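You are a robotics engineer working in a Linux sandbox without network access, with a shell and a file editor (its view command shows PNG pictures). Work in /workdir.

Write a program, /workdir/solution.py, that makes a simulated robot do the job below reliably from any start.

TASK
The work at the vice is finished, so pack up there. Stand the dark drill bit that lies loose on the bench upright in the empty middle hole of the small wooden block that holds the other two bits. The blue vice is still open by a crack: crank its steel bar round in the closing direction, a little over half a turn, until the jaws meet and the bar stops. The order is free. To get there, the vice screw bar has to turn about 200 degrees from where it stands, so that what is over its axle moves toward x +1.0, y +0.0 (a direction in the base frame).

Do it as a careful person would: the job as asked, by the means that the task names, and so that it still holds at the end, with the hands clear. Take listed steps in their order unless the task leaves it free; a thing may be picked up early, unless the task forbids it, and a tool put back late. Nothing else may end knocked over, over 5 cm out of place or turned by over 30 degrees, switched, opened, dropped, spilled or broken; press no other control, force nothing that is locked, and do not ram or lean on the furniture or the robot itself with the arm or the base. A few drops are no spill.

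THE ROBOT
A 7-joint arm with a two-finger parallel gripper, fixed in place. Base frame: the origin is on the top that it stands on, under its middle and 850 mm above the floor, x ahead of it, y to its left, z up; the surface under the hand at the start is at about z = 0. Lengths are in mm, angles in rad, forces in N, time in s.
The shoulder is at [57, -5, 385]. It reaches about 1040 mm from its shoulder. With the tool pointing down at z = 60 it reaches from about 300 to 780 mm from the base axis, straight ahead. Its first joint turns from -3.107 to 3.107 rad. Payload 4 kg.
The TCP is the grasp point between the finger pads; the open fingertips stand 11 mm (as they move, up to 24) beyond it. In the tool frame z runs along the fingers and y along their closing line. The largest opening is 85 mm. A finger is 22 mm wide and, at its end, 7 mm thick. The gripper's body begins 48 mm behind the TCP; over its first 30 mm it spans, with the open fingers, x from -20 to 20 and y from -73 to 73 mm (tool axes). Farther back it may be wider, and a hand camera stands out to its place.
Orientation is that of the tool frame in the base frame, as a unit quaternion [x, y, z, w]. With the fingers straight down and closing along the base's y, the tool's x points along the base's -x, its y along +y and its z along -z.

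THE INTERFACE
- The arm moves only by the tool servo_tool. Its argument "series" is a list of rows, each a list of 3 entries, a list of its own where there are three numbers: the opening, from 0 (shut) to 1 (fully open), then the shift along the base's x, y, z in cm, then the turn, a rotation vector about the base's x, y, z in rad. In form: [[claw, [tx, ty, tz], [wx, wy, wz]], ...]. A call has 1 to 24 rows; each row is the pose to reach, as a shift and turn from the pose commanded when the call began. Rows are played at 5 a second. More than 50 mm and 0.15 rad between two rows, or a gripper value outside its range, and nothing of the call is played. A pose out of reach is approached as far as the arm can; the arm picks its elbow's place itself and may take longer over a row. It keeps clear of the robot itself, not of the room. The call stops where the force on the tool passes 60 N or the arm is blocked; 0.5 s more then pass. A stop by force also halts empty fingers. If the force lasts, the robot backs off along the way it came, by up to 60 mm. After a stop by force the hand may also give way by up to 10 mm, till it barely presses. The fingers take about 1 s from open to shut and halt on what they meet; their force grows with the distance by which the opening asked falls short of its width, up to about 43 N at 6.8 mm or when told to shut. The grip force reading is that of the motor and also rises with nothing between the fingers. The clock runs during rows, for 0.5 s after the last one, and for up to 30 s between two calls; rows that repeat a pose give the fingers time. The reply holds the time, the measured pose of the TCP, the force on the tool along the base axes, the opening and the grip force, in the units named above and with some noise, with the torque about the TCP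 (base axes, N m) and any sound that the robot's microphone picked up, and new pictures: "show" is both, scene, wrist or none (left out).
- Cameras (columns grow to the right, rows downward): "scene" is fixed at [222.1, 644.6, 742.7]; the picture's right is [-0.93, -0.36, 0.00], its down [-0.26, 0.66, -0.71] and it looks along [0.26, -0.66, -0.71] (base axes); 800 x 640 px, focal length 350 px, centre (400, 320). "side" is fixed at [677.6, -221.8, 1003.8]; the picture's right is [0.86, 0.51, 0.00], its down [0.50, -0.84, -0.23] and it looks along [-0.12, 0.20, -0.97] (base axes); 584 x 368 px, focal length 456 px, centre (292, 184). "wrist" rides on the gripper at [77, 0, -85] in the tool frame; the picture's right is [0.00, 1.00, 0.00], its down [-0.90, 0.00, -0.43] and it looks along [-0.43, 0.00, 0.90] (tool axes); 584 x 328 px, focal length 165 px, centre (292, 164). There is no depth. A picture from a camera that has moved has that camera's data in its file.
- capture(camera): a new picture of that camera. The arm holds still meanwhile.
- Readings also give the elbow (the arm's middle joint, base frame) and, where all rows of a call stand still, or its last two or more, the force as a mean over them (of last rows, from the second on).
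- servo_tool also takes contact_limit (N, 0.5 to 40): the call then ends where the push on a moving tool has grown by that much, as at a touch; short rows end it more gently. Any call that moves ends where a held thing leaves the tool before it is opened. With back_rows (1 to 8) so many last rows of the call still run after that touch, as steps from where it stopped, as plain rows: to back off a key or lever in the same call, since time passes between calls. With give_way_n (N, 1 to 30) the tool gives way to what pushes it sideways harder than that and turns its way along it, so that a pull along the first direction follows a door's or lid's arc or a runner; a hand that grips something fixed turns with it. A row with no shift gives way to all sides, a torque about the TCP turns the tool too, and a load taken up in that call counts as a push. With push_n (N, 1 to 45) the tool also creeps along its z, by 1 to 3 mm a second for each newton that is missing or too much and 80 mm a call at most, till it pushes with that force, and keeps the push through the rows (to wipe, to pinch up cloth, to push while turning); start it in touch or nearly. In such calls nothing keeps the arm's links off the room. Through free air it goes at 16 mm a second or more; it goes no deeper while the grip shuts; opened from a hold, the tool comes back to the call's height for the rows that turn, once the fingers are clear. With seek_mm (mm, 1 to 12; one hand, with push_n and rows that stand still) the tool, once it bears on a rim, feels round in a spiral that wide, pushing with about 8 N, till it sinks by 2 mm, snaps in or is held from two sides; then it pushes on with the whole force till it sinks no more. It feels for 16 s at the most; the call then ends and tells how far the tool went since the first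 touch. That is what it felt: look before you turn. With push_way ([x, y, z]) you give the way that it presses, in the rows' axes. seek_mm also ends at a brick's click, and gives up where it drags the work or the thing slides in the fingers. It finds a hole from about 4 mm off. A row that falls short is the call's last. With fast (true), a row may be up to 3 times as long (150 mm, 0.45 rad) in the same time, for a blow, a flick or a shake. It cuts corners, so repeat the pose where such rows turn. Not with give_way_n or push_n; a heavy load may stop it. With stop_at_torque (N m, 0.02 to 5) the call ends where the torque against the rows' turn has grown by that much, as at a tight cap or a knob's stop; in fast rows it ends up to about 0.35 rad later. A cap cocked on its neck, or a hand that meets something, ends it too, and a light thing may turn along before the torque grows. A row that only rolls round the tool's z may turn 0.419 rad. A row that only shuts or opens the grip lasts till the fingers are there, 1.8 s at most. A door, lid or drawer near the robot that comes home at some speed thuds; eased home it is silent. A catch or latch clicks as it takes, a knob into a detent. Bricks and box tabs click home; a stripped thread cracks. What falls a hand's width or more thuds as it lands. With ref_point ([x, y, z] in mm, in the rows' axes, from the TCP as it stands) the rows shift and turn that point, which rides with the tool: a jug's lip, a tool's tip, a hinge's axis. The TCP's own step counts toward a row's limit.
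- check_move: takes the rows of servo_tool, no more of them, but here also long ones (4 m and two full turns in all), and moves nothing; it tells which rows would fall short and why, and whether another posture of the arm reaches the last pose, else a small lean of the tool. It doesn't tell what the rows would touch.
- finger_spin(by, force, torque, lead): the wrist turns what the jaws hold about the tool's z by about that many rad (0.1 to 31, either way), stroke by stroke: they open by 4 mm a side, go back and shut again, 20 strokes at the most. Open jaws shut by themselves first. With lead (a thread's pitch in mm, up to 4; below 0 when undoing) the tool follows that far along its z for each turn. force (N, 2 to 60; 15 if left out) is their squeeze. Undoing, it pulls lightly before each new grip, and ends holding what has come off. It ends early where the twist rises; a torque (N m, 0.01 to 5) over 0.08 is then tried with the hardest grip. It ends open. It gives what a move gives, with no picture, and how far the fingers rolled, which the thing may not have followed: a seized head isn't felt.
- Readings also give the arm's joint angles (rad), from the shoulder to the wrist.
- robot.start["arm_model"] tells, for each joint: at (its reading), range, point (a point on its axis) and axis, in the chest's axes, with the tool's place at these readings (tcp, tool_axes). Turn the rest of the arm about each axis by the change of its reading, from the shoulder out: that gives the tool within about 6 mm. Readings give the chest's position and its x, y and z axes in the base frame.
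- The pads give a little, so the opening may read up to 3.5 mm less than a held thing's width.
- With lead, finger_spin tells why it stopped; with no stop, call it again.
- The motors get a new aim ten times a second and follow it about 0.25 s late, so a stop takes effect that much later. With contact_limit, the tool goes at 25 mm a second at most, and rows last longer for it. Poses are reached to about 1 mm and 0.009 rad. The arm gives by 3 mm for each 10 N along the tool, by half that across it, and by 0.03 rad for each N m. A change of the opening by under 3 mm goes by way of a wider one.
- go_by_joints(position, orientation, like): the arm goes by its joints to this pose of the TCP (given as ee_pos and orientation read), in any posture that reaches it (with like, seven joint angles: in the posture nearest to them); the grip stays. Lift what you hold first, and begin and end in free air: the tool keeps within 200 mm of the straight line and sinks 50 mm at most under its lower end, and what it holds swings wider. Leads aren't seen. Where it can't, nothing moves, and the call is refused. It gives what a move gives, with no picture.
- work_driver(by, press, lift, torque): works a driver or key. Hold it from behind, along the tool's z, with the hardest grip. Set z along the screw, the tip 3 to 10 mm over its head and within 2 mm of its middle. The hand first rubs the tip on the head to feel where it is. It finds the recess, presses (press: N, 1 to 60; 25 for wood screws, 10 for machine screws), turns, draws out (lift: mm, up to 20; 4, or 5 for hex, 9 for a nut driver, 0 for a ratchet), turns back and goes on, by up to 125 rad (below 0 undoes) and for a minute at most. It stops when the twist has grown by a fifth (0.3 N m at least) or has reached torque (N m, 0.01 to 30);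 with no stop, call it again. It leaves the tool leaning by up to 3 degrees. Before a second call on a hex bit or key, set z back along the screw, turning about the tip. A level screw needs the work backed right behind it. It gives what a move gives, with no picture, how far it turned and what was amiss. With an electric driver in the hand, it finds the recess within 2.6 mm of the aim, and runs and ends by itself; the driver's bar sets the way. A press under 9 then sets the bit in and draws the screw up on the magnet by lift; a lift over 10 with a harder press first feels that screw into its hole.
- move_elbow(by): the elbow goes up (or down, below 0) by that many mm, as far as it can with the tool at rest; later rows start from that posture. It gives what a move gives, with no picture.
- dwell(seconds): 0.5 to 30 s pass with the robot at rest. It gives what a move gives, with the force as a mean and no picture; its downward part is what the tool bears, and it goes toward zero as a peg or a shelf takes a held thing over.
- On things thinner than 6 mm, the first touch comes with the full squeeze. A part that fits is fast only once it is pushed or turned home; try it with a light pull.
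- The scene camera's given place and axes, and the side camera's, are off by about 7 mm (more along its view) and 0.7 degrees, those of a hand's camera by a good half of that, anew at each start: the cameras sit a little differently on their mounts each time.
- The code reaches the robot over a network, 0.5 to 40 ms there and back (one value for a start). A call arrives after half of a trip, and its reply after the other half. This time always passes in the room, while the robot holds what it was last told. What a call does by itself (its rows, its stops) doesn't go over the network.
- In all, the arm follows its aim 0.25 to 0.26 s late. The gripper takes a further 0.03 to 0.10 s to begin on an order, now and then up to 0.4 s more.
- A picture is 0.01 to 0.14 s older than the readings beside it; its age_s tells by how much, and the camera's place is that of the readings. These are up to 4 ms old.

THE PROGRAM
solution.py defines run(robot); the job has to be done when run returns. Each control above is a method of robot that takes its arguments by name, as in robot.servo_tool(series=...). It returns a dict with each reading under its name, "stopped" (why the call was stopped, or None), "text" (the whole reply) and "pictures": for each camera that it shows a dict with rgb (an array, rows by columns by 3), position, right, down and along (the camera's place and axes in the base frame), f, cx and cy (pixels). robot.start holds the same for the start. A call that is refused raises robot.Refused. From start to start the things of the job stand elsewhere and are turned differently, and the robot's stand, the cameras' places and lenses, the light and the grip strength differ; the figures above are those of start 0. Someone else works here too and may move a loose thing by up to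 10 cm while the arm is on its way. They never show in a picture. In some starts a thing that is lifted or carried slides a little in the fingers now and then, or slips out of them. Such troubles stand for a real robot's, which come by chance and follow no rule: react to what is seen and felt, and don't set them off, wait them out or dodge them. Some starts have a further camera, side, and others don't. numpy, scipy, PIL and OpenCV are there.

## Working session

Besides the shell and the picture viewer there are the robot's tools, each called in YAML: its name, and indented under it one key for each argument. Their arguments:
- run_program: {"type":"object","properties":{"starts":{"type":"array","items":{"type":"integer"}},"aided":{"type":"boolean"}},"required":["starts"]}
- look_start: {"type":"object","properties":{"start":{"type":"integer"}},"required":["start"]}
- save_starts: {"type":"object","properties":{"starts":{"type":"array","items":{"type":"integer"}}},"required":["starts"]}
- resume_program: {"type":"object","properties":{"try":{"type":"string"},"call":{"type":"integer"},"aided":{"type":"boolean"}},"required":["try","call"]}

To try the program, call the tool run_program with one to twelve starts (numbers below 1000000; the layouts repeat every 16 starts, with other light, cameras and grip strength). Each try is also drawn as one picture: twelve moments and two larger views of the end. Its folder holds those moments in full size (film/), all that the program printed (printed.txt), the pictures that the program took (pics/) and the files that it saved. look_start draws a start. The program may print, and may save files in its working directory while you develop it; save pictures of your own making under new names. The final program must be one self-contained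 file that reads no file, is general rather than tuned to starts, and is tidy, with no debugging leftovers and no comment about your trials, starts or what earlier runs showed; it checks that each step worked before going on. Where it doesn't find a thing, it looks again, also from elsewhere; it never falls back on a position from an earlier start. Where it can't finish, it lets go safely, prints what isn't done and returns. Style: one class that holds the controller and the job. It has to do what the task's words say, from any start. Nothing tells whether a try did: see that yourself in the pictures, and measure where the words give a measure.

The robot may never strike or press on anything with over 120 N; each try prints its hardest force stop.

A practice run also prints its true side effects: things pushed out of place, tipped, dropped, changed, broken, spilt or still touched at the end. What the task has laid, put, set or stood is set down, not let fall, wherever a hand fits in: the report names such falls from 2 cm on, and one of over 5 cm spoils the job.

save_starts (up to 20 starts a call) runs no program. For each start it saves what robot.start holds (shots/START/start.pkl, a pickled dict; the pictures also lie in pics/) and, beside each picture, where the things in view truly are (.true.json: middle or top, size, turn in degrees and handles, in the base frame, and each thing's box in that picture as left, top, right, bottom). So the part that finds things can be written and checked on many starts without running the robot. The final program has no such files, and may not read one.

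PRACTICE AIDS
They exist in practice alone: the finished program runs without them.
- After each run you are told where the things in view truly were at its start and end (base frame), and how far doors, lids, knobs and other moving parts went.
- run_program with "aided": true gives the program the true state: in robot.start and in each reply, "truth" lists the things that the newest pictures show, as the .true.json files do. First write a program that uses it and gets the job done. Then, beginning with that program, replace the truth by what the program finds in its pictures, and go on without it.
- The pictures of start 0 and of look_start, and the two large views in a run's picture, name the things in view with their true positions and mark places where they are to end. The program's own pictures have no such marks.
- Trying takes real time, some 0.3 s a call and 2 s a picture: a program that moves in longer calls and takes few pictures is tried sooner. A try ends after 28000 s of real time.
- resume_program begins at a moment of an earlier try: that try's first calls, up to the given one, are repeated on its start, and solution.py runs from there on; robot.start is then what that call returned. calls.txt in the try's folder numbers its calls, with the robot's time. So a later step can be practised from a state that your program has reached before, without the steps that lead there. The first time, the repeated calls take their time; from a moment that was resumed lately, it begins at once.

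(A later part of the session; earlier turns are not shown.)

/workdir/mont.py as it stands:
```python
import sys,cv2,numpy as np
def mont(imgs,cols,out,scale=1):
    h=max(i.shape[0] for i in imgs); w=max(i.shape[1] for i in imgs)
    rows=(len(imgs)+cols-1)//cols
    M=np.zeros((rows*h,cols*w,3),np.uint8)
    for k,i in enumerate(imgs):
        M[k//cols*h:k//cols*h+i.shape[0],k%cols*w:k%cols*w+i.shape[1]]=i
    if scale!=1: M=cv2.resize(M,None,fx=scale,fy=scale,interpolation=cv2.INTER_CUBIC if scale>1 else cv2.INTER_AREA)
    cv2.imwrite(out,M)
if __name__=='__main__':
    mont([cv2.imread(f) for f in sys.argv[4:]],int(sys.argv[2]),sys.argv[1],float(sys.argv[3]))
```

```bash
cd /workdir && cat devlib.py && cat e4.py && cat e7.py && cat e8.py && cat t3.py
```

```text
import numpy as np, pickle, time
from scipy.spatial.transform import Rotation as Rot
def unit(v):
    v=np.asarray(v,float); return v/np.linalg.norm(v)
def frame(z,x):
    z=unit(z); x=np.asarray(x,float); x=unit(x-z*(x@z)); return np.column_stack([x,np.cross(z,x),z])
def down(yaw=0,tilt=0):
    "yaw 0: camera towards the base; tilt>0: fingers point away from the camera side"
    return Rot.from_euler('z',yaw,degrees=True).as_matrix()@Rot.from_euler('y',-tilt,degrees=True).as_matrix()@np.diag([-1.,1,-1])
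class Dev:
    def __init__(s,robot):
        s.r=robot; s.last=robot.start; s.claw=min(1,robot.start['finger_gap']/85); s.log=[]
    @property
    def p(s): return np.array(s.last['ee_pos'],float)
    @property
    def R(s): return Rot.from_quat(s.last['orientation']).as_matrix()
    def rows(s,p,R,step=45,ang=0.14):
        d=np.asarray(p,float)-s.p; w=Rot.from_matrix(R@s.R.T).as_rotvec()
        n=int(max(1,np.ceil(np.linalg.norm(d)/step),np.ceil(np.linalg.norm(w)/ang)))
        return [[s.claw,list(d*k/n/10),list(w*k/n)] for k in range(1,n+1)]
    def move(s,p,R=None,step=45,ang=0.14,hold=0,**kw):
        R=s.R if R is None else R
        for _ in range(6):
            rows=s.rows(p,R,step,ang); rows+= [rows[-1]]*hold
            s.last=s.r.servo_tool(series=rows[:24],**kw)
            if s.last['stopped'] and 'as much as' not in s.last['stopped']: print('STOP',s.last['stopped'][:60])
            if len(rows)<=24 or s.last['stopped']: break
        return s.last
    def grip(s,c,n=1,**kw):
        s.claw=c; s.last=s.r.servo_tool(series=[[c,[0,0,0],[0,0,0]]]*n,**kw); return s.last
    def snap(s,tag='',cam='wrist'):
        r=s.r.capture(camera=cam)
        if 'ee_pos' in r: s.last=r
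        s.log.append((tag,r)); return r
    def save(s,name='log.pkl'): pickle.dump(s.log,open(name,'wb'))
    def say(s,t=''):
        l=s.last; print(t,'t',l['t'],'p',l['ee_pos'],'F',l['wrist_force'],'T',l['torque'],'gap',l['finger_gap'],l['finger_force'],'q',l['joint angles'])
    def truth(s,name,r=None):
        tr=(r or s.last).get('truth')
        if isinstance(tr,dict): tr=tr.get('things',tr)
        for t in tr or []:
            if t['name']==name: return t
class Kin:
    def __init__(s,start):
        m=start['arm_model']; c=np.array([0,0,start['chest position'][2]])
        s.at=np.array(m['at']); s.lim=np.array(m['range']); s.pt=np.array(m['point'])+c
        s.ax=np.array([unit(a) for a in m['axis']]); s.tcp=np.array(m['tcp'])+c
        s.R0=Rot.from_quat(start['orientation']).as_matrix()
    def fk(s,q):
        M=Rot.from_rotvec(s.ax*(q-s.at)[:,None]).as_matrix()
        R=np.eye(3); t=np.zeros(3); P=[];A=[]
        for i in range(7):
            P.append(R@s.pt[i]+t); A.append(R@s.ax[i])
            t=t+R@(s.pt[i]-M[i]@s.pt[i]); R=R@M[i]
        return R@s.tcp+t,R@s.R0,np.array(P),np.array(A)
    def ik(s,p,R,q,it=80,margin=0.08):
        q=np.array(q,float)
        for k in range(it):
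            pp,RR,P,A=s.fk(q)
            e=np.r_[(p-pp)/400,Rot.from_matrix(R@RR.T).as_rotvec()]
            J=np.vstack([np.cross(A,pp-P).T/400,A.T])
            Ji=J.T@np.linalg.inv(J@J.T+1e-3*np.eye(6))
            n=np.zeros(7); n[2]=-0.3*q[2]*(k<it-15)
            dq=Ji@e+(np.eye(7)-Ji@J)@n
            q=np.clip(q+dq/max(1,np.abs(dq).max()/0.4),s.lim[:,0]+margin,s.lim[:,1]-margin)
        return q,np.linalg.norm(e)*400
    def best(s,p,R):
        out=[]
        for q5,q6 in((0,1.1),(1.5,1.1),(-1.5,1.1),(0,-1)):
            for q7 in(-2,0,2):
                q,e=s.ik(np.asarray(p,float),R,[np.arctan2(p[1],p[0]),0.8,0,1.3,q5,q6,q7],40)
                if e<2: out.append((np.sum((q/np.array([9,9,1,9,3,3,3]))**4)+(q[5]<0)*.2,q))
        return min(out,key=lambda a:a[0])[1] if out else None
def jump(d,p,R):
    K=Kin(d.r.start); q=K.best(p,R)
    d.last=d.r.go_by_joints(position=list(map(float,p)),orientation=list(Rot.from_matrix(R).as_quat()),like=list(q))
    print('like',q.round(2)); d.say('jump')
def Rz(a): return Rot.from_euler('z',a,degrees=True).as_matrix()
def run(robot):
    d=Dev(robot); K=Kin(robot.start)
    def bit(tag,n=1):
        d.last=robot.servo_tool(series=[[d.claw,[0,0,0],[0,0,0]]]*n,show='wrist'); d.log.append((tag,d.last))
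        t=d.truth('medium drill bit')
        if t: print('  ',tag,d.last['t'],[t[k] for k in('centre','yaw','tilt')],'tool',(d.R.T@(t['centre']-d.p)).round(1),d.last['ee_pos'],d.last['finger_gap'],d.last['finger_force'],d.last['wrist_force'])
        return t
    b=np.array(d.truth('medium drill bit')['centre'])
    R=down(90,0)
    jump(d,b+[-50,-50,250],R)
    d.grip(0.25)
    b=np.array(bit('find')['centre']); pine=d.truth('marked pine block'); slot=d.truth('bit block slot')
    off=24
    p=b+[0,off,21]
    d.move(p+[0,0,40],R); d.move(p+[0,0,5],R)
    d.move(p+[0,0,-4],R,contact_limit=3,step=2)
    d.grip(0,2); bit('shut')
    d.move(d.p+[0,-8,12],R,step=8); d.move(d.p+[0,0,35],R,step=12); bit('up')
    a=pine['yaw']+180; n=Rz(a)@[0,1,0]; u=Rz(a)@[1,0,0]
    edge=np.array(pine['centre'])*[1,1,0]+45*n+60*u+[0,0,35]
    R=down(90+a,0)
    p=edge+n*(38-47+off)+[0,0,3+21]
    d.move(p+[0,0,10],R,step=15); bit('over')
    if d.last['finger_gap']<3: return
    d.move(p+[0,0,0.5],R,step=3); bit('rest')
    d.grip(0.13,2); bit('open')
    TH=50
    R2=down(90+a,-TH); g=edge+n*24+[0,0,3]
    d.move(d.p+n*6,R,step=10)
    d.move(g-R2@[0,0,11],R2,ang=0.1); bit('tilted')
    d.grip(0,2); bit('shut2')
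    end=d.R.T@(edge+n*(38-94)+[0,0,3]-d.p); ax=d.R.T@n
    d.move(d.p+[0,0,40],R2,step=15); bit('up2')
    d.move(d.p+[0,0,90],down(90+a,40)); bit('upright')
    slot=d.truth('bit block slot') or slot
    h=np.array(slot['top'])*[1,1,0]+[0,0,30]
    # heading: nearest normal of the block to -y
    hd=(slot['yaw']+90+180)%180-180; hd=hd+np.clip(-90-hd,-30,30); yaw=hd+360
    print('heading',hd)
    for y in np.linspace(90+a,yaw,3)[1:]:
        R3=down(y,40); d.move(d.p,R3)
    bit('yawed'); d.say()
    d.move(h+[0,0,100]-R3@end,R3); bit('above')
    slot=d.truth('bit block slot') or slot; h=np.array(slot['top'])*[1,1,0]+[0,0,30]
    d.move(h+[0,0,5]-R3@end,R3); bit('hover')
    for k in range(4):
        e=h+[0,0,5]-(d.p+d.R@end); print('err',e.round(2),np.degrees(Rot.from_matrix(R3@d.R.T).as_rotvec()).round(2))
        d.last=robot.servo_tool(series=[[0,list(e/10),[0,0,0]]])
    bit('hover2')
    r=d.move(d.p+[0,0,-27],d.R,contact_limit=4,step=3); print((d.p+d.R@end-h).round(1))
    bit('in',3)
    d.grip(0.2,2); bit('released')
    d.move(d.p-d.R[:,2]*60); bit('back')
    d.save()
def run(robot):
    d=Dev(robot)
    def at(tag,cam,yaw,tilt):
        R=down(yaw,tilt); d.move(np.array(cam)-R@[77,0,-85],R,hold=1,show='wrist'); d.log.append((tag,d.last))
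        print(tag,d.last['stopped'],d.last['joint angles'])
    R=down(90,-8); jump(d,np.array([540,-480,340])-R@[77,0,-85],R)
    at('s',[540,-480,340],90,-8)
    at('s',[540,-330,340],90,-8)
    at('s',[540,-180,340],90,-8)
    at('s',[540,-30,340],90,-8)
    at('s',[560,120,340],90,-8)
    at('s',[740,150,320],150,5)
    at('s',[740,0,320],180,0)
    at('s',[720,-150,320],210,0)
    at('s',[690,-280,320],240,-5)
    at('s',[660,-420,320],240,-8)
    at('s',[600,-250,340],180,-20)
    at('v',[760,130,290],150,15)
    at('v',[760,290,260],200,15)
    at('v',[700,210,270],180,25)
    d.save()
def run(robot):
    d=Dev(robot); out=open('out.txt','w')
    hub=np.array(d.truth('vice screw bar')['handles'][0])
    def look(cam,tgt,x=(0,0,1)):
        R=frame(np.array(tgt)-cam,x); d.move(np.array(cam)-R@[77,0,-85],R,hold=1,show='wrist'); d.log.append(('v',d.last))
        print('look',d.last['stopped'],d.last['joint angles'],file=out)
    R=down(150,-20); jump(d,[620,0,250],R)
    def looks():
        look(hub+[-170,-120,260],hub); look(hub+[-50,0,260],hub,(1,0,0)); look(hub+[-130,110,190],hub); look(hub+[-210,90,130],hub)
    looks()
    R=down(180,-45)
    def tcp(a): return hub+76*np.array([np.cos(np.radians(a)),0,np.sin(np.radians(a))])-R[:,2]*8
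    def st(tag):
        t=d.truth('vice screw bar'); print(tag,t and t['now'],d.last['ee_pos'],d.last['wrist_force'],d.last['torque'],d.last['finger_gap'],d.last['finger_force'],(d.last['stopped'] or '')[:40],file=out,flush=True)
    def stroke(a0,a1,step,**kw):
        d.grip(0.42); d.move(tcp(a0)-R[:,2]*70,R); d.move(tcp(a0)-R[:,2]*25,R); d.move(tcp(a0),R,contact_limit=5,step=5,show='wrist'); st('at')
        d.grip(0.14,3,show='wrist'); st('shut')
        prev=a0
        for a in np.arange(a0-step,a1-.1,-step):
            rows=[[d.claw,list((tcp(b)-tcp(prev))/10),[0,0,0]] for b in np.linspace(prev,a,5)[1:]]
            d.last=robot.servo_tool(series=rows+[rows[-1]]*2,show='wrist',**kw); st(a); prev=a
            if d.last['stopped']: break
        d.grip(0.42,2); d.move(d.p-R[:,2]*70,R,show='wrist'); st('off')
    stroke(200,45,31)
    d.move(tcp(150)-R[:,2]*90,R)
    stroke(225,165,10,contact_limit=15)
    d.grip(1); looks()
    d.save()
exec(open('p1_head.py').read()+open('p2a.py').read())
import pickle,time
from mont import mont
BENCH=(np.array([620.,-220,0]),380,460)
ims=[]
for run in('009_start1','009_start3'):
    L=pickle.load(open(f'runs/{run}/log.pkl','rb')); V=[make_view(r['pictures']['wrist'],85,np.zeros(6)) for t,r in L[:9]+L[10:11]]
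    t=time.time(); m=calibrate(V,BENCH); print(m.round(2),time.time()-t)
    T=height_map(V,BENCH); print(time.time()-t)
    ims.append(cv2.applyColorMap((T.heights*1.5).astype('uint8'),cv2.COLORMAP_TURBO))
    G=level_grid(*BENCH,4.); S=np.array([sample(v,G) for v in V]); W=np.array([unit(v.pos-G)[...,2]**30 for v in V])*seen(S)+1e-20
    ims.append(((S[...,:3]*W[...,None]).sum(0)/W.sum(0)[...,None])[...,::-1].astype('uint8'))
mont(ims,4,'v/a.png',2)
```

View /workdir/start0/pics/000_scene.png

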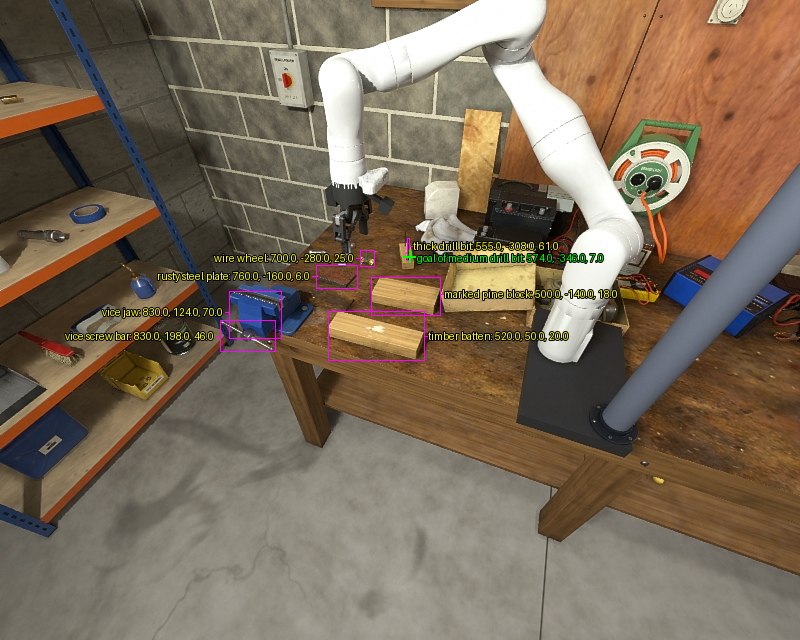

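```bash
cd /workdir && cat mont.py crop.py summ.py; ls runs; python3 - <<'E'
import pickle,numpy as np
from mont import mont
L=pickle.load(open('runs/009_start1/log.pkl','rb'))
mont([r['pictures']['wrist']['rgb'][...,::-1] for t,r in L[:12]],3,'v/a.png',1)
E
```

```text
import sys,cv2,numpy as np
def mont(imgs,cols,out,scale=1):
    h=max(i.shape[0] for i in imgs); w=max(i.shape[1] for i in imgs)
    rows=(len(imgs)+cols-1)//cols
    M=np.zeros((rows*h,cols*w,3),np.uint8)
    for k,i in enumerate(imgs):
        M[k//cols*h:k//cols*h+i.shape[0],k%cols*w:k%cols*w+i.shape[1]]=i
    if scale!=1: M=cv2.resize(M,None,fx=scale,fy=scale,interpolation=cv2.INTER_CUBIC if scale>1 else cv2.INTER_AREA)
    cv2.imwrite(out,M)
if __name__=='__main__':
    mont([cv2.imread(f) for f in sys.argv[4:]],int(sys.argv[2]),sys.argv[1],float(sys.argv[3]))
import cv2,sys
from mont import mont
# out cols scale gamma file:x0,y0,x1,y1 ...
ims=[]
for a in sys.argv[5:]:
    f,b=a.split(':'); x0,y0,x1,y1=map(int,b.split(','))
    im=cv2.imread(f)[y0:y1,x0:x1]
    ims.append((255*(im/255.)**float(sys.argv[4])).astype('uint8'))
mont(ims,int(sys.argv[2]),sys.argv[1],float(sys.argv[3]))
import json,pickle,sys
for i in range(16):
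    s=pickle.load(open(f'shots/{i}/start.pkl','rb'))
    T={}
    for c in ('scene','wrist','side'):
        try:
            for t in json.load(open(f'shots/{i}/pics/000_{c}.true.json'))['things']: T[t['name']]=t
        except Exception as e: pass
    print('==',i,s['ee_pos'],s['orientation'],s['chest position'],s['joint angles'],list(s['pictures']), [ (round(p['f']),p['rgb'].shape[:2]) for p in s['pictures'].values()])
    for n,t in T.items():
        print('   ',n,{k:v for k,v in t.items() if k not in('name','box','moves','shut_open')})
002_start0
003_start0
004_start0
005_start0
006_start14
006_start2
006_start3
006_start5
007_start2
007_start3
008_start2
008_start5
009_start1
009_start3
010_start0
```

View /workdir/v/a.png

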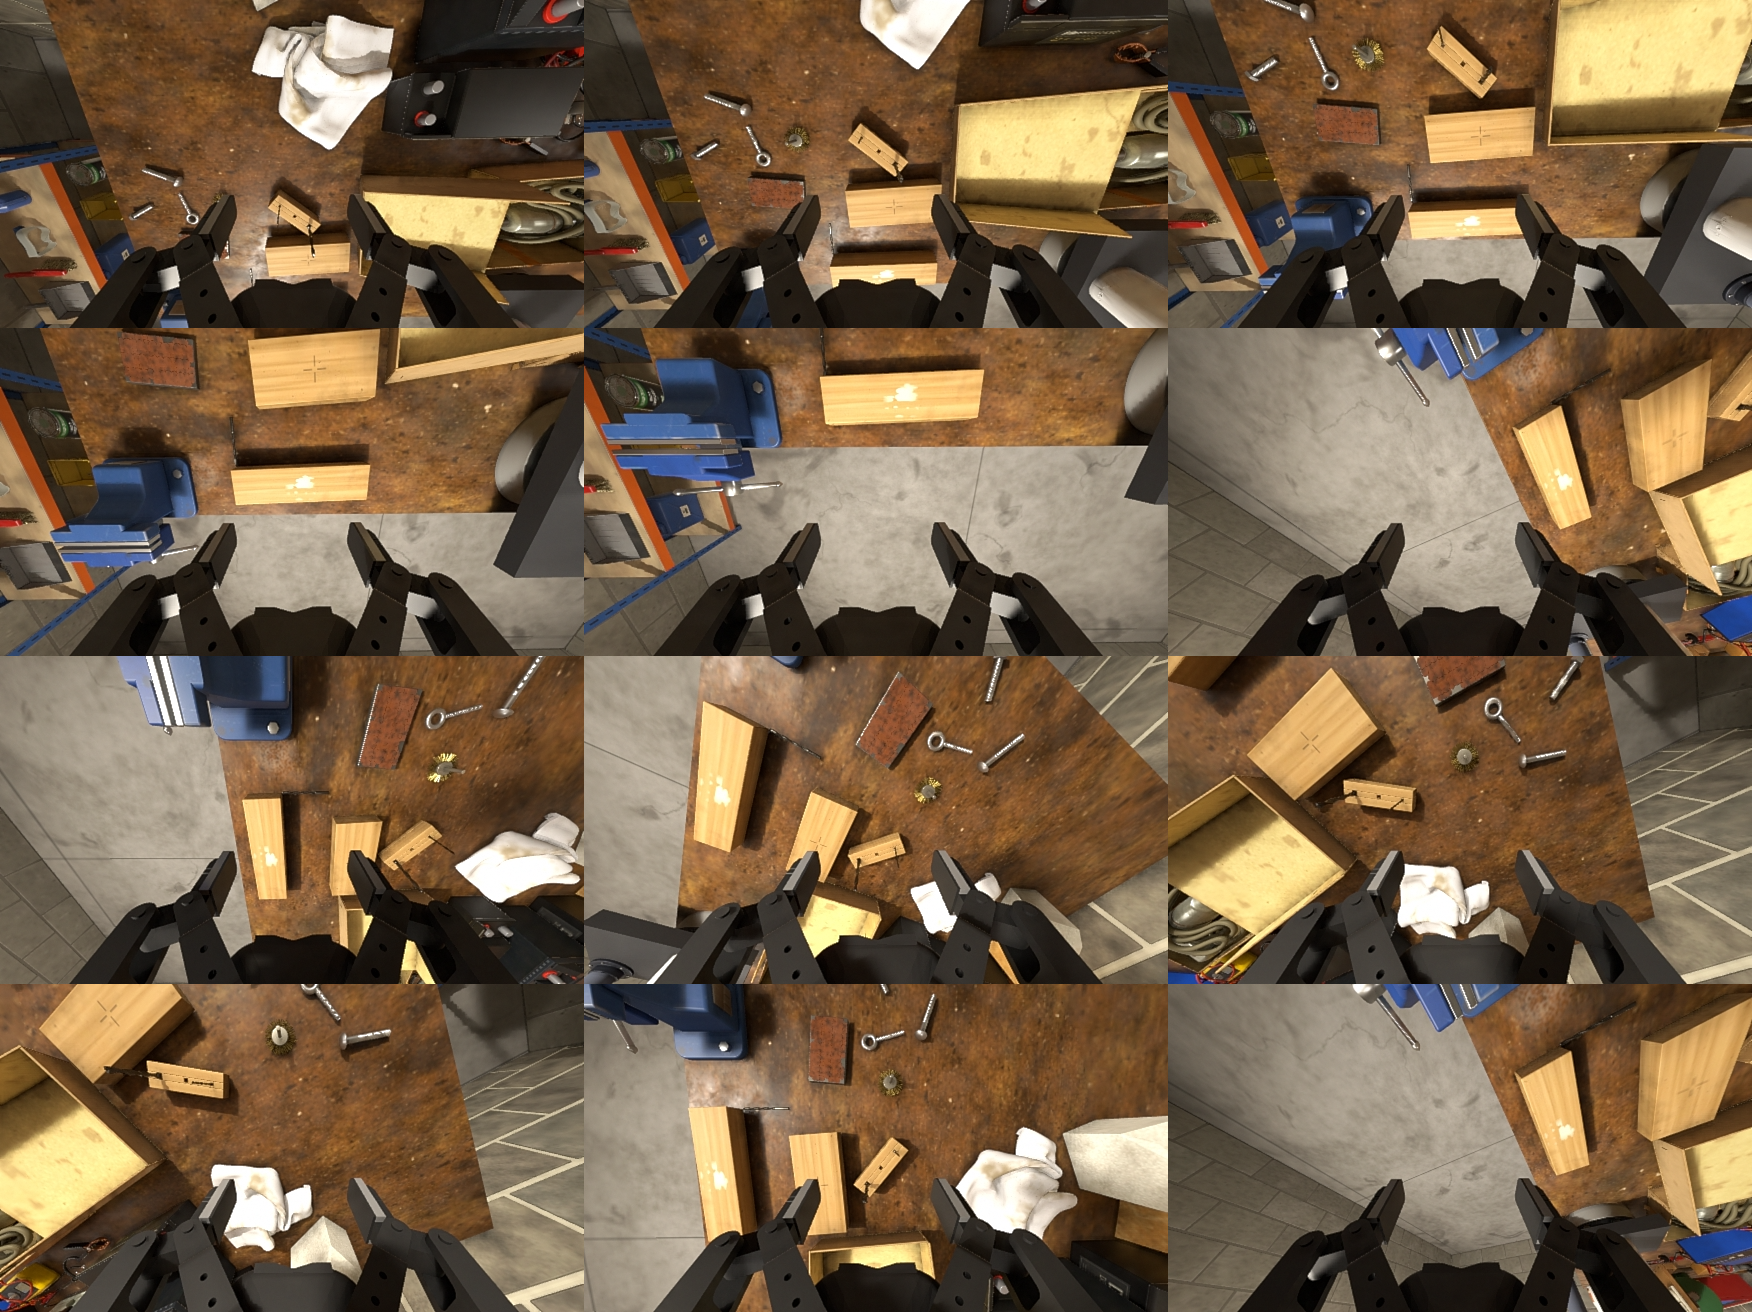

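```bash
cd /workdir && python3 summ.py | cut -c1-260 | head -40; python3 summ.py | grep -E "==|slot|medium" | cut -c1-200
```

```text
== 0 [572.5, 16.7, 295.7] [0.0, 1.0, 0.0, 0.001] [-0.1, -0.2, 384.9] [-0.522, 0.829, -1.091, 1.412, 0.737, 1.339, 2.543] ['scene', 'wrist', 'side'] [(350, (640, 800)), (165, (328, 584)), (456, (368, 584))]
    medium drill bit {'centre': [651.0, -28.0, 3.0], 'size': [6.0, 6.0, 94.0], 'yaw': 180.0, 'tilt': 90, 'foot_top_z': [-1.0, 7.0]}
    bit block slot {'top': [574.0, -346.0, 7.0], 'size': [7.0, 7.0], 'yaw': 117.0}
    vice screw bar {'centre': [830.0, 198.0, 46.0], 'handles': [[830.0, 200.0, 46.0]], 'axis': [0.0, -1.0, 0.0], 'pivot': [830.0, 182.0, 46.0], 'now': 200.0}
    timber batten {'centre': [520.0, 50.0, 20.0], 'size': [260.0, 70.0, 40.0], 'yaw': -178.0, 'tilt': 0, 'foot_top_z': [0.0, 40.0]}
    marked pine block {'centre': [500.0, -140.0, 18.0], 'size': [200.0, 90.0, 35.0], 'yaw': -176.0, 'tilt': 0, 'foot_top_z': [0.0, 35.0]}
    vice jaw {'centre': [830.0, 124.0, 70.0], 'axis': [0.0, 1.0, 0.0], 'now': 3.3}
    rusty steel plate {'centre': [760.0, -160.0, 6.0], 'size': [120.0, 70.0, 12.0], 'yaw': 175.0, 'tilt': 0, 'foot_top_z': [0.0, 12.0]}
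    thick drill bit {'centre': [555.0, -308.0, 61.0], 'size': [8.0, 8.0, 106.0], 'yaw': 117.0, 'tilt': 0, 'foot_top_z': [8.0, 114.0]}
    wire wheel {'centre': [700.0, -280.0, 25.0], 'size': [50.0, 50.0, 49.0], 'yaw': -180.0, 'tilt': 180, 'foot_top_z': [0.0, 49.0]}
== 1 [296.8, -308.1, 321.1] [0.0, 1.0, 0.0, 0.0] [0.0, -0.1, 384.9] [-0.874, 0.281, 0.056, 1.819, -0.017, 1.044, -2.204] ['scene', 'wrist', 'side'] [(305, (640, 800)), (165, (328, 584)), (468, (368, 584))]
    medium drill bit {'centre': [651.0, -28.0, 3.0], 'size': [6.0, 6.0, 94.0], 'yaw': 180.0, 'tilt': 90, 'foot_top_z': [-1.0, 7.0]}
    bit block slot {'top': [533.0, -261.0, 7.0], 'size': [7.0, 7.0], 'yaw': 141.0}
    vice screw bar {'centre': [830.0, 198.0, 46.0], 'handles': [[830.0, 200.0, 46.0]], 'axis': [0.0, -1.0, 0.0], 'pivot': [830.0, 182.0, 46.0], 'now': 200.0}
    cardboard box lid {'centre': [265.0, -248.0, 76.0], 'size': [258.0, 219.0, 80.0], 'yaw': -175.0, 'tilt': 17, 'foot_top_z': [0.0, 152.0]}
    sealed battery {'centre': [247.0, -492.0, 48.0], 'size': [222.0, 96.0, 96.0], 'yaw': -179.0, 'tilt': 0, 'foot_top_z': [0.0, 96.0]}
    thick drill bit {'centre': [500.0, -235.0, 61.0], 'size': [8.0, 8.0, 106.0], 'yaw': 141.0, 'tilt': 0, 'foot_top_z': [8.0, 114.0]}
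    drill chuck {'centre': [90.0, -254.0, 36.0], 'axis': [1.0, 0.08, 0.0], 'pivot': [87.0, -254.0, 36.0], 'now': 0.0}
    drill plug {'centre': [92.0, -193.0, 21.0], 'size': [37.0, 50.0, 42.0], 'yaw': 32.0, 'tilt': 91, 'foot_top_z': [2.0, 41.0]}
    card scrap {'centre': [139.0, -155.0, 2.0], 'size': [13.0, 10.0, 3.0], 'yaw': -160.0, 'tilt': 0, 'foot_top_z': [0.0, 3.0]}
    drill bit block {'centre': [533.0, -261.0, 15.0], 'size': [120.0, 40.0, 30.0], 'yaw': 141.0, 'tilt': 0, 'foot_top_z': [0.0, 30.0]}
    grey drill cord {'centre': [-1.0, -283.0, 57.0], 'corners': [[-37.0, -354.0, 53.0], [71.0, -343.0, 45.0], [68.0, -204.0, 21.0], [-65.0, -198.0, 24.0]], 'top_z': 88.0}
    long card packer {'centre': [33.0, -335.0, 21.0], 'size': [115.0, 67.0, 37.0], 'yaw': -175.0, 'tilt': 0, 'foot_top_z': [3.0, 40.0]}
    marked pine block {'centre': [500.0, -140.0, 18.0], 'size': [200.0, 90.0, 35.0], 'yaw': -176.0, 'tilt': 0, 'foot_top_z': [0.0, 35.0]}
    mower battery {'centre': [217.0, -625.0, 79.0], 'size': [205.0, 116.0, 158.0], 'yaw': -179.0, 'tilt': 0, 'foot_top_z': [0.0, 158.0]}
    cream charger black clamp lever {'centre': [45.0, -413.0, 7.0], 'handles': [[21.0, -404.0, 7.0]], 'axis': [0.0, 0.0, 1.0], 'pivot': [62.0, -429.0, 7.0], 'now': -0.0}
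    cardboard drill box {'centre': [10.0, -269.0, 37.0], 'size': [250.0, 210.0, 74.0], 'yaw': -175.0, 'tilt': 0, 'foot_top_z': [0.0, 74.0]}
== 2 [572.8, -52.2, 256.6] [0.001, 1.0, 0.0, 0.0] [-0.1, 0.1, 384.7] [0.365, 0.726, 0.817, 1.506, -0.557, 1.154, -2.587] ['scene', 'wrist', 'side'] [(308, (640, 800)), (165, (328, 584)), (265, (368, 584))]
    medium drill bit {'centre': [651.0, -28.0, 3.0], 'size': [6.0, 6.0, 94.0], 'yaw': 180.0, 'tilt': 90, 'foot_top_z': [-1.0, 7.0]}
    bit block slot {'top': [689.0, -494.0, 7.0], 'size': [7.0, 7.0], 'yaw': 8.0}
    vice screw bar {'centre': [830.0, 198.0, 46.0], 'handles': [[830.0, 200.0, 46.0]], 'axis': [0.0, -1.0, 0.0], 'pivot': [830.0, 182.0, 46.0], 'now': 200.0}
    timber batten {'centre': [520.0, 50.0, 20.0], 'size': [260.0, 70.0, 40.0], 'yaw': -178.0, 'tilt': 0, 'foot_top_z': [0.0, 40.0]}
    marked pine block {'centre': [500.0, -140.0, 18.0], 'size': [200.0, 90.0, 35.0], 'yaw': -176.0, 'tilt': 0, 'foot_top_z': [0.0, 35.0]}
    rusty steel plate {'centre': [760.0, -160.0, 6.0], 'size': [120.0, 70.0, 12.0], 'yaw': 175.0, 'tilt': 0, 'foot_top_z': [0.0, 12.0]}
    wire wheel {'centre': [700.0, -280.0, 25.0], 'size': [50.0, 50.0, 49.0], 'yaw': 180.0, 'tilt': 180, 'foot_top_z': [0.0, 49.0]}
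    vice jaw {'centre': [830.0, 123.0, 70.0], 'axis': [0.0, 1.0, 0.0], 'now': 3.3}
    eye bolt {'centre': [785.0, -265.0, 4.0], 'size': [85.0, 32.0, 8.0], 'yaw': -75.0, 'tilt': 0, 'foot_top_z': [0.0, 8.0]}
    cardboard box lid {'centre': [265.0, -248.0, 76.0], 'size': [258.0, 219.0, 80.0], 'yaw': -175.0, 'tilt': 17, 'foot_top_z': [0.0, 152.0]}
== 3 [528.0, 127.6, 289.8] [0.0, 1.0, 0.0, 0.0] [0.0, -0.0, 384.8] [-0.25, 0.689, -0.885, 1.529, 0.559, 1.192, 2.409] ['scene', 'wrist', 'side'] [(413, (640, 800)), (165, (328, 584)), (373, (368, 584))]
    medium drill bit {'centre': [601.0, -28.0, 3.0], 'size': [6.0, 6.0, 94.0], 'yaw': 180.0, 'tilt': 90, 'foot_top_z': [-1.0, 7.0]}
== 0 [572.5, 16.7, 295.7] [0.0, 1.0, 0.0, 0.001] [-0.1, -0.2, 384.9] [-0.522, 0.829, -1.091, 1.412, 0.737, 1.339, 2.543] ['scene', 'wrist', 'side'] [(350, (640, 800)), (165, (328, 584)), (456, (368, 5
    medium drill bit {'centre': [651.0, -28.0, 3.0], 'size': [6.0, 6.0, 94.0], 'yaw': 180.0, 'tilt': 90, 'foot_top_z': [-1.0, 7.0]}
    bit block slot {'top': [574.0, -346.0, 7.0], 'size': [7.0, 7.0], 'yaw': 117.0}
== 1 [296.8, -308.1, 321.1] [0.0, 1.0, 0.0, 0.0] [0.0, -0.1, 384.9] [-0.874, 0.281, 0.056, 1.819, -0.017, 1.044, -2.204] ['scene', 'wrist', 'side'] [(305, (640, 800)), (165, (328, 584)), (468, (368, 5
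    medium drill bit {'centre': [651.0, -28.0, 3.0], 'size': [6.0, 6.0, 94.0], 'yaw': 180.0, 'tilt': 90, 'foot_top_z': [-1.0, 7.0]}
    bit block slot {'top': [533.0, -261.0, 7.0], 'size': [7.0, 7.0], 'yaw': 141.0}
== 2 [572.8, -52.2, 256.6] [0.001, 1.0, 0.0, 0.0] [-0.1, 0.1, 384.7] [0.365, 0.726, 0.817, 1.506, -0.557, 1.154, -2.587] ['scene', 'wrist', 'side'] [(308, (640, 800)), (165, (328, 584)), (265, (368, 5
    medium drill bit {'centre': [651.0, -28.0, 3.0], 'size': [6.0, 6.0, 94.0], 'yaw': 180.0, 'tilt': 90, 'foot_top_z': [-1.0, 7.0]}
    bit block slot {'top': [689.0, -494.0, 7.0], 'size': [7.0, 7.0], 'yaw': 8.0}
== 3 [528.0, 127.6, 289.8] [0.0, 1.0, 0.0, 0.0] [0.0, -0.0, 384.8] [-0.25, 0.689, -0.885, 1.529, 0.559, 1.192, 2.409] ['scene', 'wrist', 'side'] [(413, (640, 800)), (165, (328, 584)), (373, (368, 584)
    medium drill bit {'centre': [601.0, -28.0, 3.0], 'size': [6.0, 6.0, 94.0], 'yaw': 180.0, 'tilt': 90, 'foot_top_z': [-1.0, 7.0]}
    bit block slot {'top': [467.0, -305.0, 7.0], 'size': [7.0, 7.0], 'yaw': -14.0}
== 4 [508.1, 228.4, 246.4] [0.001, 1.0, 0.0, 0.0] [0.0, 0.2, 384.7] [0.162, 0.674, -0.513, 1.532, 0.365, 1.031, 2.372] ['scene', 'wrist', 'side'] [(380, (640, 800)), (165, (328, 584)), (400, (368, 584
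    medium drill bit {'centre': [651.0, -28.0, 3.0], 'size': [6.0, 6.0, 94.0], 'yaw': 180.0, 'tilt': 90, 'foot_top_z': [-1.0, 7.0]}
    bit block slot {'top': [488.0, -264.0, 7.0], 'size': [7.0, 7.0], 'yaw': -164.0}
== 5 [475.0, -213.8, 341.7] [0.0, 1.0, 0.0, 0.0] [-0.0, -0.0, 384.8] [-0.086, 0.463, 0.597, 1.538, -0.271, 1.223, -2.417] ['scene', 'wrist', 'side'] [(407, (640, 800)), (165, (328, 584)), (481, (368, 
    medium drill bit {'centre': [651.0, -28.0, 3.0], 'size': [6.0, 6.0, 94.0], 'yaw': 180.0, 'tilt': 90, 'foot_top_z': [-1.0, 7.0]}
    bit block slot {'top': [618.0, -313.0, 7.0], 'size': [7.0, 7.0], 'yaw': -115.0}
== 6 [409.7, 358.2, 252.7] [0.001, 1.0, 0.0, 0.0] [0.1, -0.2, 384.8] [0.731, 0.602, -0.101, 1.543, 0.068, 1.0, 2.288] ['scene', 'wrist', 'side'] [(339, (640, 800)), (165, (328, 584)), (505, (368, 584)
    medium drill bit {'centre': [601.0, -28.0, 3.0], 'size': [6.0, 6.0, 94.0], 'yaw': 180.0, 'tilt': 90, 'foot_top_z': [-1.0, 7.0]}
    bit block slot {'top': [437.0, -287.0, 7.0], 'size': [7.0, 7.0], 'yaw': 157.0}
== 7 [542.3, 41.2, 324.2] [0.0, 1.0, 0.0, 0.001] [-0.2, -0.1, 384.9] [-0.468, 0.675, -0.974, 1.473, 0.567, 1.292, 2.583] ['scene', 'wrist', 'side'] [(338, (640, 800)), (165, (328, 584)), (354, (368, 5
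    medium drill bit {'centre': [601.0, -28.0, 3.0], 'size': [6.0, 6.0, 94.0], 'yaw': 180.0, 'tilt': 90, 'foot_top_z': [-1.0, 7.0]}
    bit block slot {'top': [612.0, -453.0, 7.0], 'size': [7.0, 7.0], 'yaw': -120.0}
== 8 [553.2, 287.2, 236.6] [0.0, 1.0, 0.0, 0.0] [0.1, -0.0, 385.0] [0.37, 0.789, -0.3, 1.271, 0.236, 1.117, 2.45] ['scene', 'wrist', 'side'] [(415, (640, 800)), (165, (328, 584)), (506, (368, 584))]
    medium drill bit {'centre': [651.0, -28.0, 3.0], 'size': [6.0, 6.0, 94.0], 'yaw': 180.0, 'tilt': 90, 'foot_top_z': [-1.0, 7.0]}
    bit block slot {'top': [541.0, -292.0, 7.0], 'size': [7.0, 7.0], 'yaw': -170.0}
== 9 [480.5, 253.5, 334.1] [0.0, 1.0, 0.001, 0.0] [0.1, 0.1, 384.7] [0.239, 0.539, -0.489, 1.436, 0.258, 1.229, 2.384] ['scene', 'wrist', 'side'] [(358, (640, 800)), (165, (328, 584)), (285, (368, 584
    medium drill bit {'centre': [601.0, -28.0, 3.0], 'size': [6.0, 6.0, 94.0], 'yaw': 180.0, 'tilt': 90, 'foot_top_z': [-1.0, 7.0]}
    bit block slot {'top': [445.0, -325.0, 7.0], 'size': [7.0, 7.0], 'yaw': 163.0}
== 10 [473.4, -225.0, 341.4] [0.0, 1.0, 0.0, 0.0] [-0.1, 0.0, 384.7] [-0.237, 0.449, 0.4, 1.52, -0.182, 1.21, -2.478] ['scene', 'wrist', 'side'] [(320, (640, 800)), (165, (328, 584)), (506, (368, 584)
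    medium drill bit {'centre': [651.0, -28.0, 3.0], 'size': [6.0, 6.0, 94.0], 'yaw': 180.0, 'tilt': 90, 'foot_top_z': [-1.0, 7.0]}
    bit block slot {'top': [531.0, -310.0, 7.0], 'size': [7.0, 7.0], 'yaw': -94.0}
== 11 [543.7, -4.8, 236.7] [0.001, 1.0, 0.0, 0.001] [-0.0, -0.1, 384.6] [-0.59, 0.84, -1.033, 1.607, 0.777, 1.152, 2.51] ['scene', 'wrist', 'side'] [(363, (640, 800)), (165, (328, 584)), (375, (368, 5
    medium drill bit {'centre': [651.0, -28.0, 3.0], 'size': [6.0, 6.0, 94.0], 'yaw': 180.0, 'tilt': 90, 'foot_top_z': [-1.0, 7.0]}
    bit block slot {'top': [670.0, -414.0, 7.0], 'size': [7.0, 7.0], 'yaw': -67.0}
== 12 [540.2, 85.0, 321.8] [0.001, 1.0, 0.0, 0.0] [-0.2, 0.0, 384.7] [-0.363, 0.679, -0.949, 1.463, 0.56, 1.288, 2.503] ['scene', 'wrist', 'side'] [(353, (640, 800)), (165, (328, 584)), (506, (368, 58
    medium drill bit {'centre': [651.0, -28.0, 3.0], 'size': [6.0, 6.0, 94.0], 'yaw': 180.0, 'tilt': 90, 'foot_top_z': [-1.0, 7.0]}
    bit block slot {'top': [484.0, -303.0, 7.0], 'size': [7.0, 7.0], 'yaw': 1.0}
== 13 [576.5, -54.4, 254.7] [0.001, 1.0, 0.0, 0.0] [-0.2, 0.1, 384.6] [0.358, 0.737, 0.819, 1.494, -0.565, 1.157, -2.581] ['scene', 'wrist', 'side'] [(306, (640, 800)), (165, (328, 584)), (406, (368, 
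    medium drill bit {'centre': [601.0, -28.0, 3.0], 'size': [6.0, 6.0, 94.0], 'yaw': 180.0, 'tilt': 90, 'foot_top_z': [-1.0, 7.0]}
    bit block slot {'top': [478.0, -276.0, 7.0], 'size': [7.0, 7.0], 'yaw': -83.0}
== 14 [508.7, -211.4, 237.6] [0.0, 1.0, 0.0, 0.0] [0.1, -0.0, 385.0] [-0.103, 0.648, 0.548, 1.599, -0.382, 1.002, -2.374] ['scene', 'wrist', 'side'] [(366, (640, 800)), (165, (328, 584)), (506, (368, 
    medium drill bit {'centre': [601.0, -28.0, 3.0], 'size': [6.0, 6.0, 94.0], 'yaw': 180.0, 'tilt': 90, 'foot_top_z': [-1.0, 7.0]}
    bit block slot {'top': [475.0, -353.0, 7.0], 'size': [7.0, 7.0], 'yaw': 155.0}
== 15 [543.1, -20.8, 319.3] [0.0, 1.0, 0.0, 0.0] [0.1, -0.0, 384.7] [0.688, 0.862, 1.454, 1.536, -0.857, 1.506, -2.361] ['scene', 'wrist', 'side'] [(318, (640, 800)), (165, (328, 584)), (338, (368, 58
    medium drill bit {'centre': [651.0, -28.0, 3.0], 'size': [6.0, 6.0, 94.0], 'yaw': 180.0, 'tilt': 90, 'foot_top_z': [-1.0, 7.0]}
    bit block slot {'top': [592.0, -340.0, 7.0], 'size': [7.0, 7.0], 'yaw': 19.0}
```

```bash
cd /workdir && ls runs/006_start5 runs/006_start5/pics | head -50; head -c 1200 runs/006_start5/calls.txt; echo; cat runs/006_start5/pics/003_wrist.json; echo; cat runs/010_start0/out.txt; python3 - <<'E'
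import pickle,numpy as np,cv2
from mont import mont
ims=[]
for run in ('006_start5','006_start14'):
    L=pickle.load(open(f'runs/{run}/log.pkl','rb'))
    print([t for t,r in L])
    for t,r in L:
        if t in('open','shut2','above','hover2'):
            ims.append(r['pictures']['wrist']['rgb'][40:240,192:392,::-1])
mont(ims,4,'v/a.png',2.2)
L=pickle.load(open('runs/010_start0/log.pkl','rb'))
mont([r['pictures']['wrist']['rgb'][0:230,120:460,::-1] for t,r in L],4,'v/b.png',1.3)
E
```

```text
runs/006_start5:
calls.txt
film
film.png
log.pkl
pics
printed.txt
solution.py

runs/006_start5/pics:
000_scene.json
000_scene.png
000_side.json
000_side.png
000_wrist.json
000_wrist.png
004_wrist.json
004_wrist.png
010_wrist.json
010_wrist.png
013_wrist.json
013_wrist.png
016_wrist.json
016_wrist.png
018_wrist.json
018_wrist.png
020_wrist.json
020_wrist.png
024_wrist.json
024_wrist.png
026_wrist.json
026_wrist.png
029_wrist.json
029_wrist.png
031_wrist.json
031_wrist.png
036_wrist.json
036_wrist.png
038_wrist.json
038_wrist.png
040_wrist.json
040_wrist.png
046_wrist.json
046_wrist.png
049_wrist.json
049_wrist.png
051_wrist.json
051_wrist.png
053_wrist.json
053_wrist.png
1 3.9 s go_by_joints
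2 5.7 s servo_tool
3 6.4 s servo_tool
4 8.0 s servo_tool
5 8.8 s servo_tool
6 10.2 s servo_tool
7 11.6 s servo_tool
8 12.3 s servo_tool
9 13.2 s servo_tool
10 14.3 s servo_tool
11 15.0 s servo_tool
12 17.2 s servo_tool
13 17.9 s servo_tool
14 19.2 s servo_tool
15 19.9 s servo_tool
16 21.0 s servo_tool
17 21.8 s servo_tool
18 22.5 s servo_tool
19 24.8 s servo_tool
20 25.5 s servo_tool
21 26.8 s servo_tool
22 27.6 s servo_tool
23 28.7 s servo_tool
24 29.4 s servo_tool
25 32.3 s servo_tool
26 33.0 s servo_tool
27 36.4 s servo_tool
28 39.7 s servo_tool
29 40.4 s servo_tool
30 42.1 s servo_tool
31 42.8 s servo_tool
32 44.1 s servo_tool
33 44.8 s servo_tool
34 45.5 s servo_tool
35 46.2 s servo_tool
36 47.0 s servo_tool
37 47.7 s servo_tool
38 48.4 s servo_tool
39 50.7 s servo_tool
40 51.8 s servo_tool
41 53.0 s servo_tool
42 53.7 s servo_tool
43 54.6 s servo_tool
44 55.3 s servo_tool


look None [-0.501, 0.834, -0.649, 1.869, 0.586, 0.037, 0.185]
look None [0.257, 0.958, -0.143, 0.998, 0.208, 1.016, -0.421]
look None [0.935, 1.257, 0.504, 0.951, 0.316, 0.934, -1.674]
look None [1.353, 1.489, 0.92, 1.532, 0.511, 0.278, -2.114]
at 200.0 [752.9, 199.6, 25.9] [-0.4, -0.6, 0.3] [-0.01, 0.0, -0.02] 35.7 0.1 
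shut 200.0 [752.8, 200.4, 26.9] [0.6, 1.2, -0.5] [0.0, -0.02, 0.04] 11.7 1.1 
169.0 174.0 [749.6, 199.9, 67.2] [-2.4, 1.4, 0.5] [0.1, 0.0, 0.0] 11.7 1.4 
138.0 153.3 [767.8, 199.0, 103.3] [0.1, 0.4, 0.6] [0.04, 0.01, -0.01] 11.6 0.0 
107.0 153.3 [802.2, 199.2, 125.2] [-0.5, -0.3, 0.4] [-0.02, 0.02, 0.0] 11.6 0.1 
76.0 153.3 [842.7, 199.4, 125.6] [-0.9, -0.7, 0.8] [0.03, -0.02, 0.01] 11.6 0.0 
45.0 153.3 [877.9, 201.8, 109.3] [-0.6, 4.1, 4.2] [-0.26, 0.14, -0.14] 11.6 0.1 
off 153.3 [828.8, 200.9, 155.7] [0.3, -1.3, -0.1] [-0.01, -0.03, -0.01] 35.5 0.0 
at 153.3 [770.6, 199.2, -3.1] [0.3, -0.2, 0.0] [-0.03, 0.02, 0.02] 35.5 0.0 
shut 153.3 [770.6, 199.3, -3.0] [-0.9, 0.1, -0.3] [0.02, 0.02, 0.05] 11.6 0.1 
215.0 153.3 [761.9, 198.9, 8.0] [1.0, -0.2, -1.2] [-0.02, -0.03, 0.0] 11.6 0.1 
205.0 153.3 [755.5, 199.6, 19.4] [-0.3, 0.5, 0.1] [-0.02, -0.03, 0.01] 11.6 0.1 
195.0 153.3 [750.6, 198.6, 31.9] [0.6, 0.4, 0.3] [0.03, -0.01, 0.01] 11.6 0.1 
185.0 153.3 [749.0, 199.3, 45.2] [-0.5, -0.8, 0.3] [-0.03, 0.02, 0.02] 11.6 0.0 
175.0 153.3 [749.1, 199.8, 57.9] [0.1, 0.6, 0.6] [-0.02, 0.0, 0.01] 11.6 0.0 
165.0 153.3 [751.2, 199.2, 70.5] [-0.1, 0.1, -0.1] [-0.04, 0.03, -0.03] 11.6 0.1 
off 153.3 [701.4, 198.6, 119.1] [-0.3, -0.1, -1.1] [-0.03, 0.0, -0.01] 35.6 0.0 
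look None [0.639, 1.087, 1.23, 1.915, 1.257, -1.307, -1.175]
look None [0.778, 1.304, 1.52, 1.035, 1.777, -1.482, -2.876]
look None [0.935, 1.428, 1.677, 1.173, 1.663, -1.4, -3.054]
look None [1.059, 1.517, 1.726, 1.337, 1.59, -1.29, -3.056]
['find', 'shut', 'up', 'over', 'rest', 'open', 'tilted', 'shut2', 'up2', 'upright', 'yawed', 'above', 'hover', 'hover2', 'in', 'released', 'back']
['find', 'shut', 'up', 'over', 'rest', 'open', 'tilted', 'shut2', 'up2', 'upright', 'yawed', 'above', 'hover', 'hover2', 'in', 'released', 'back']cat: runs/006_start5/pics/003_wrist.json: No such file or directory
```

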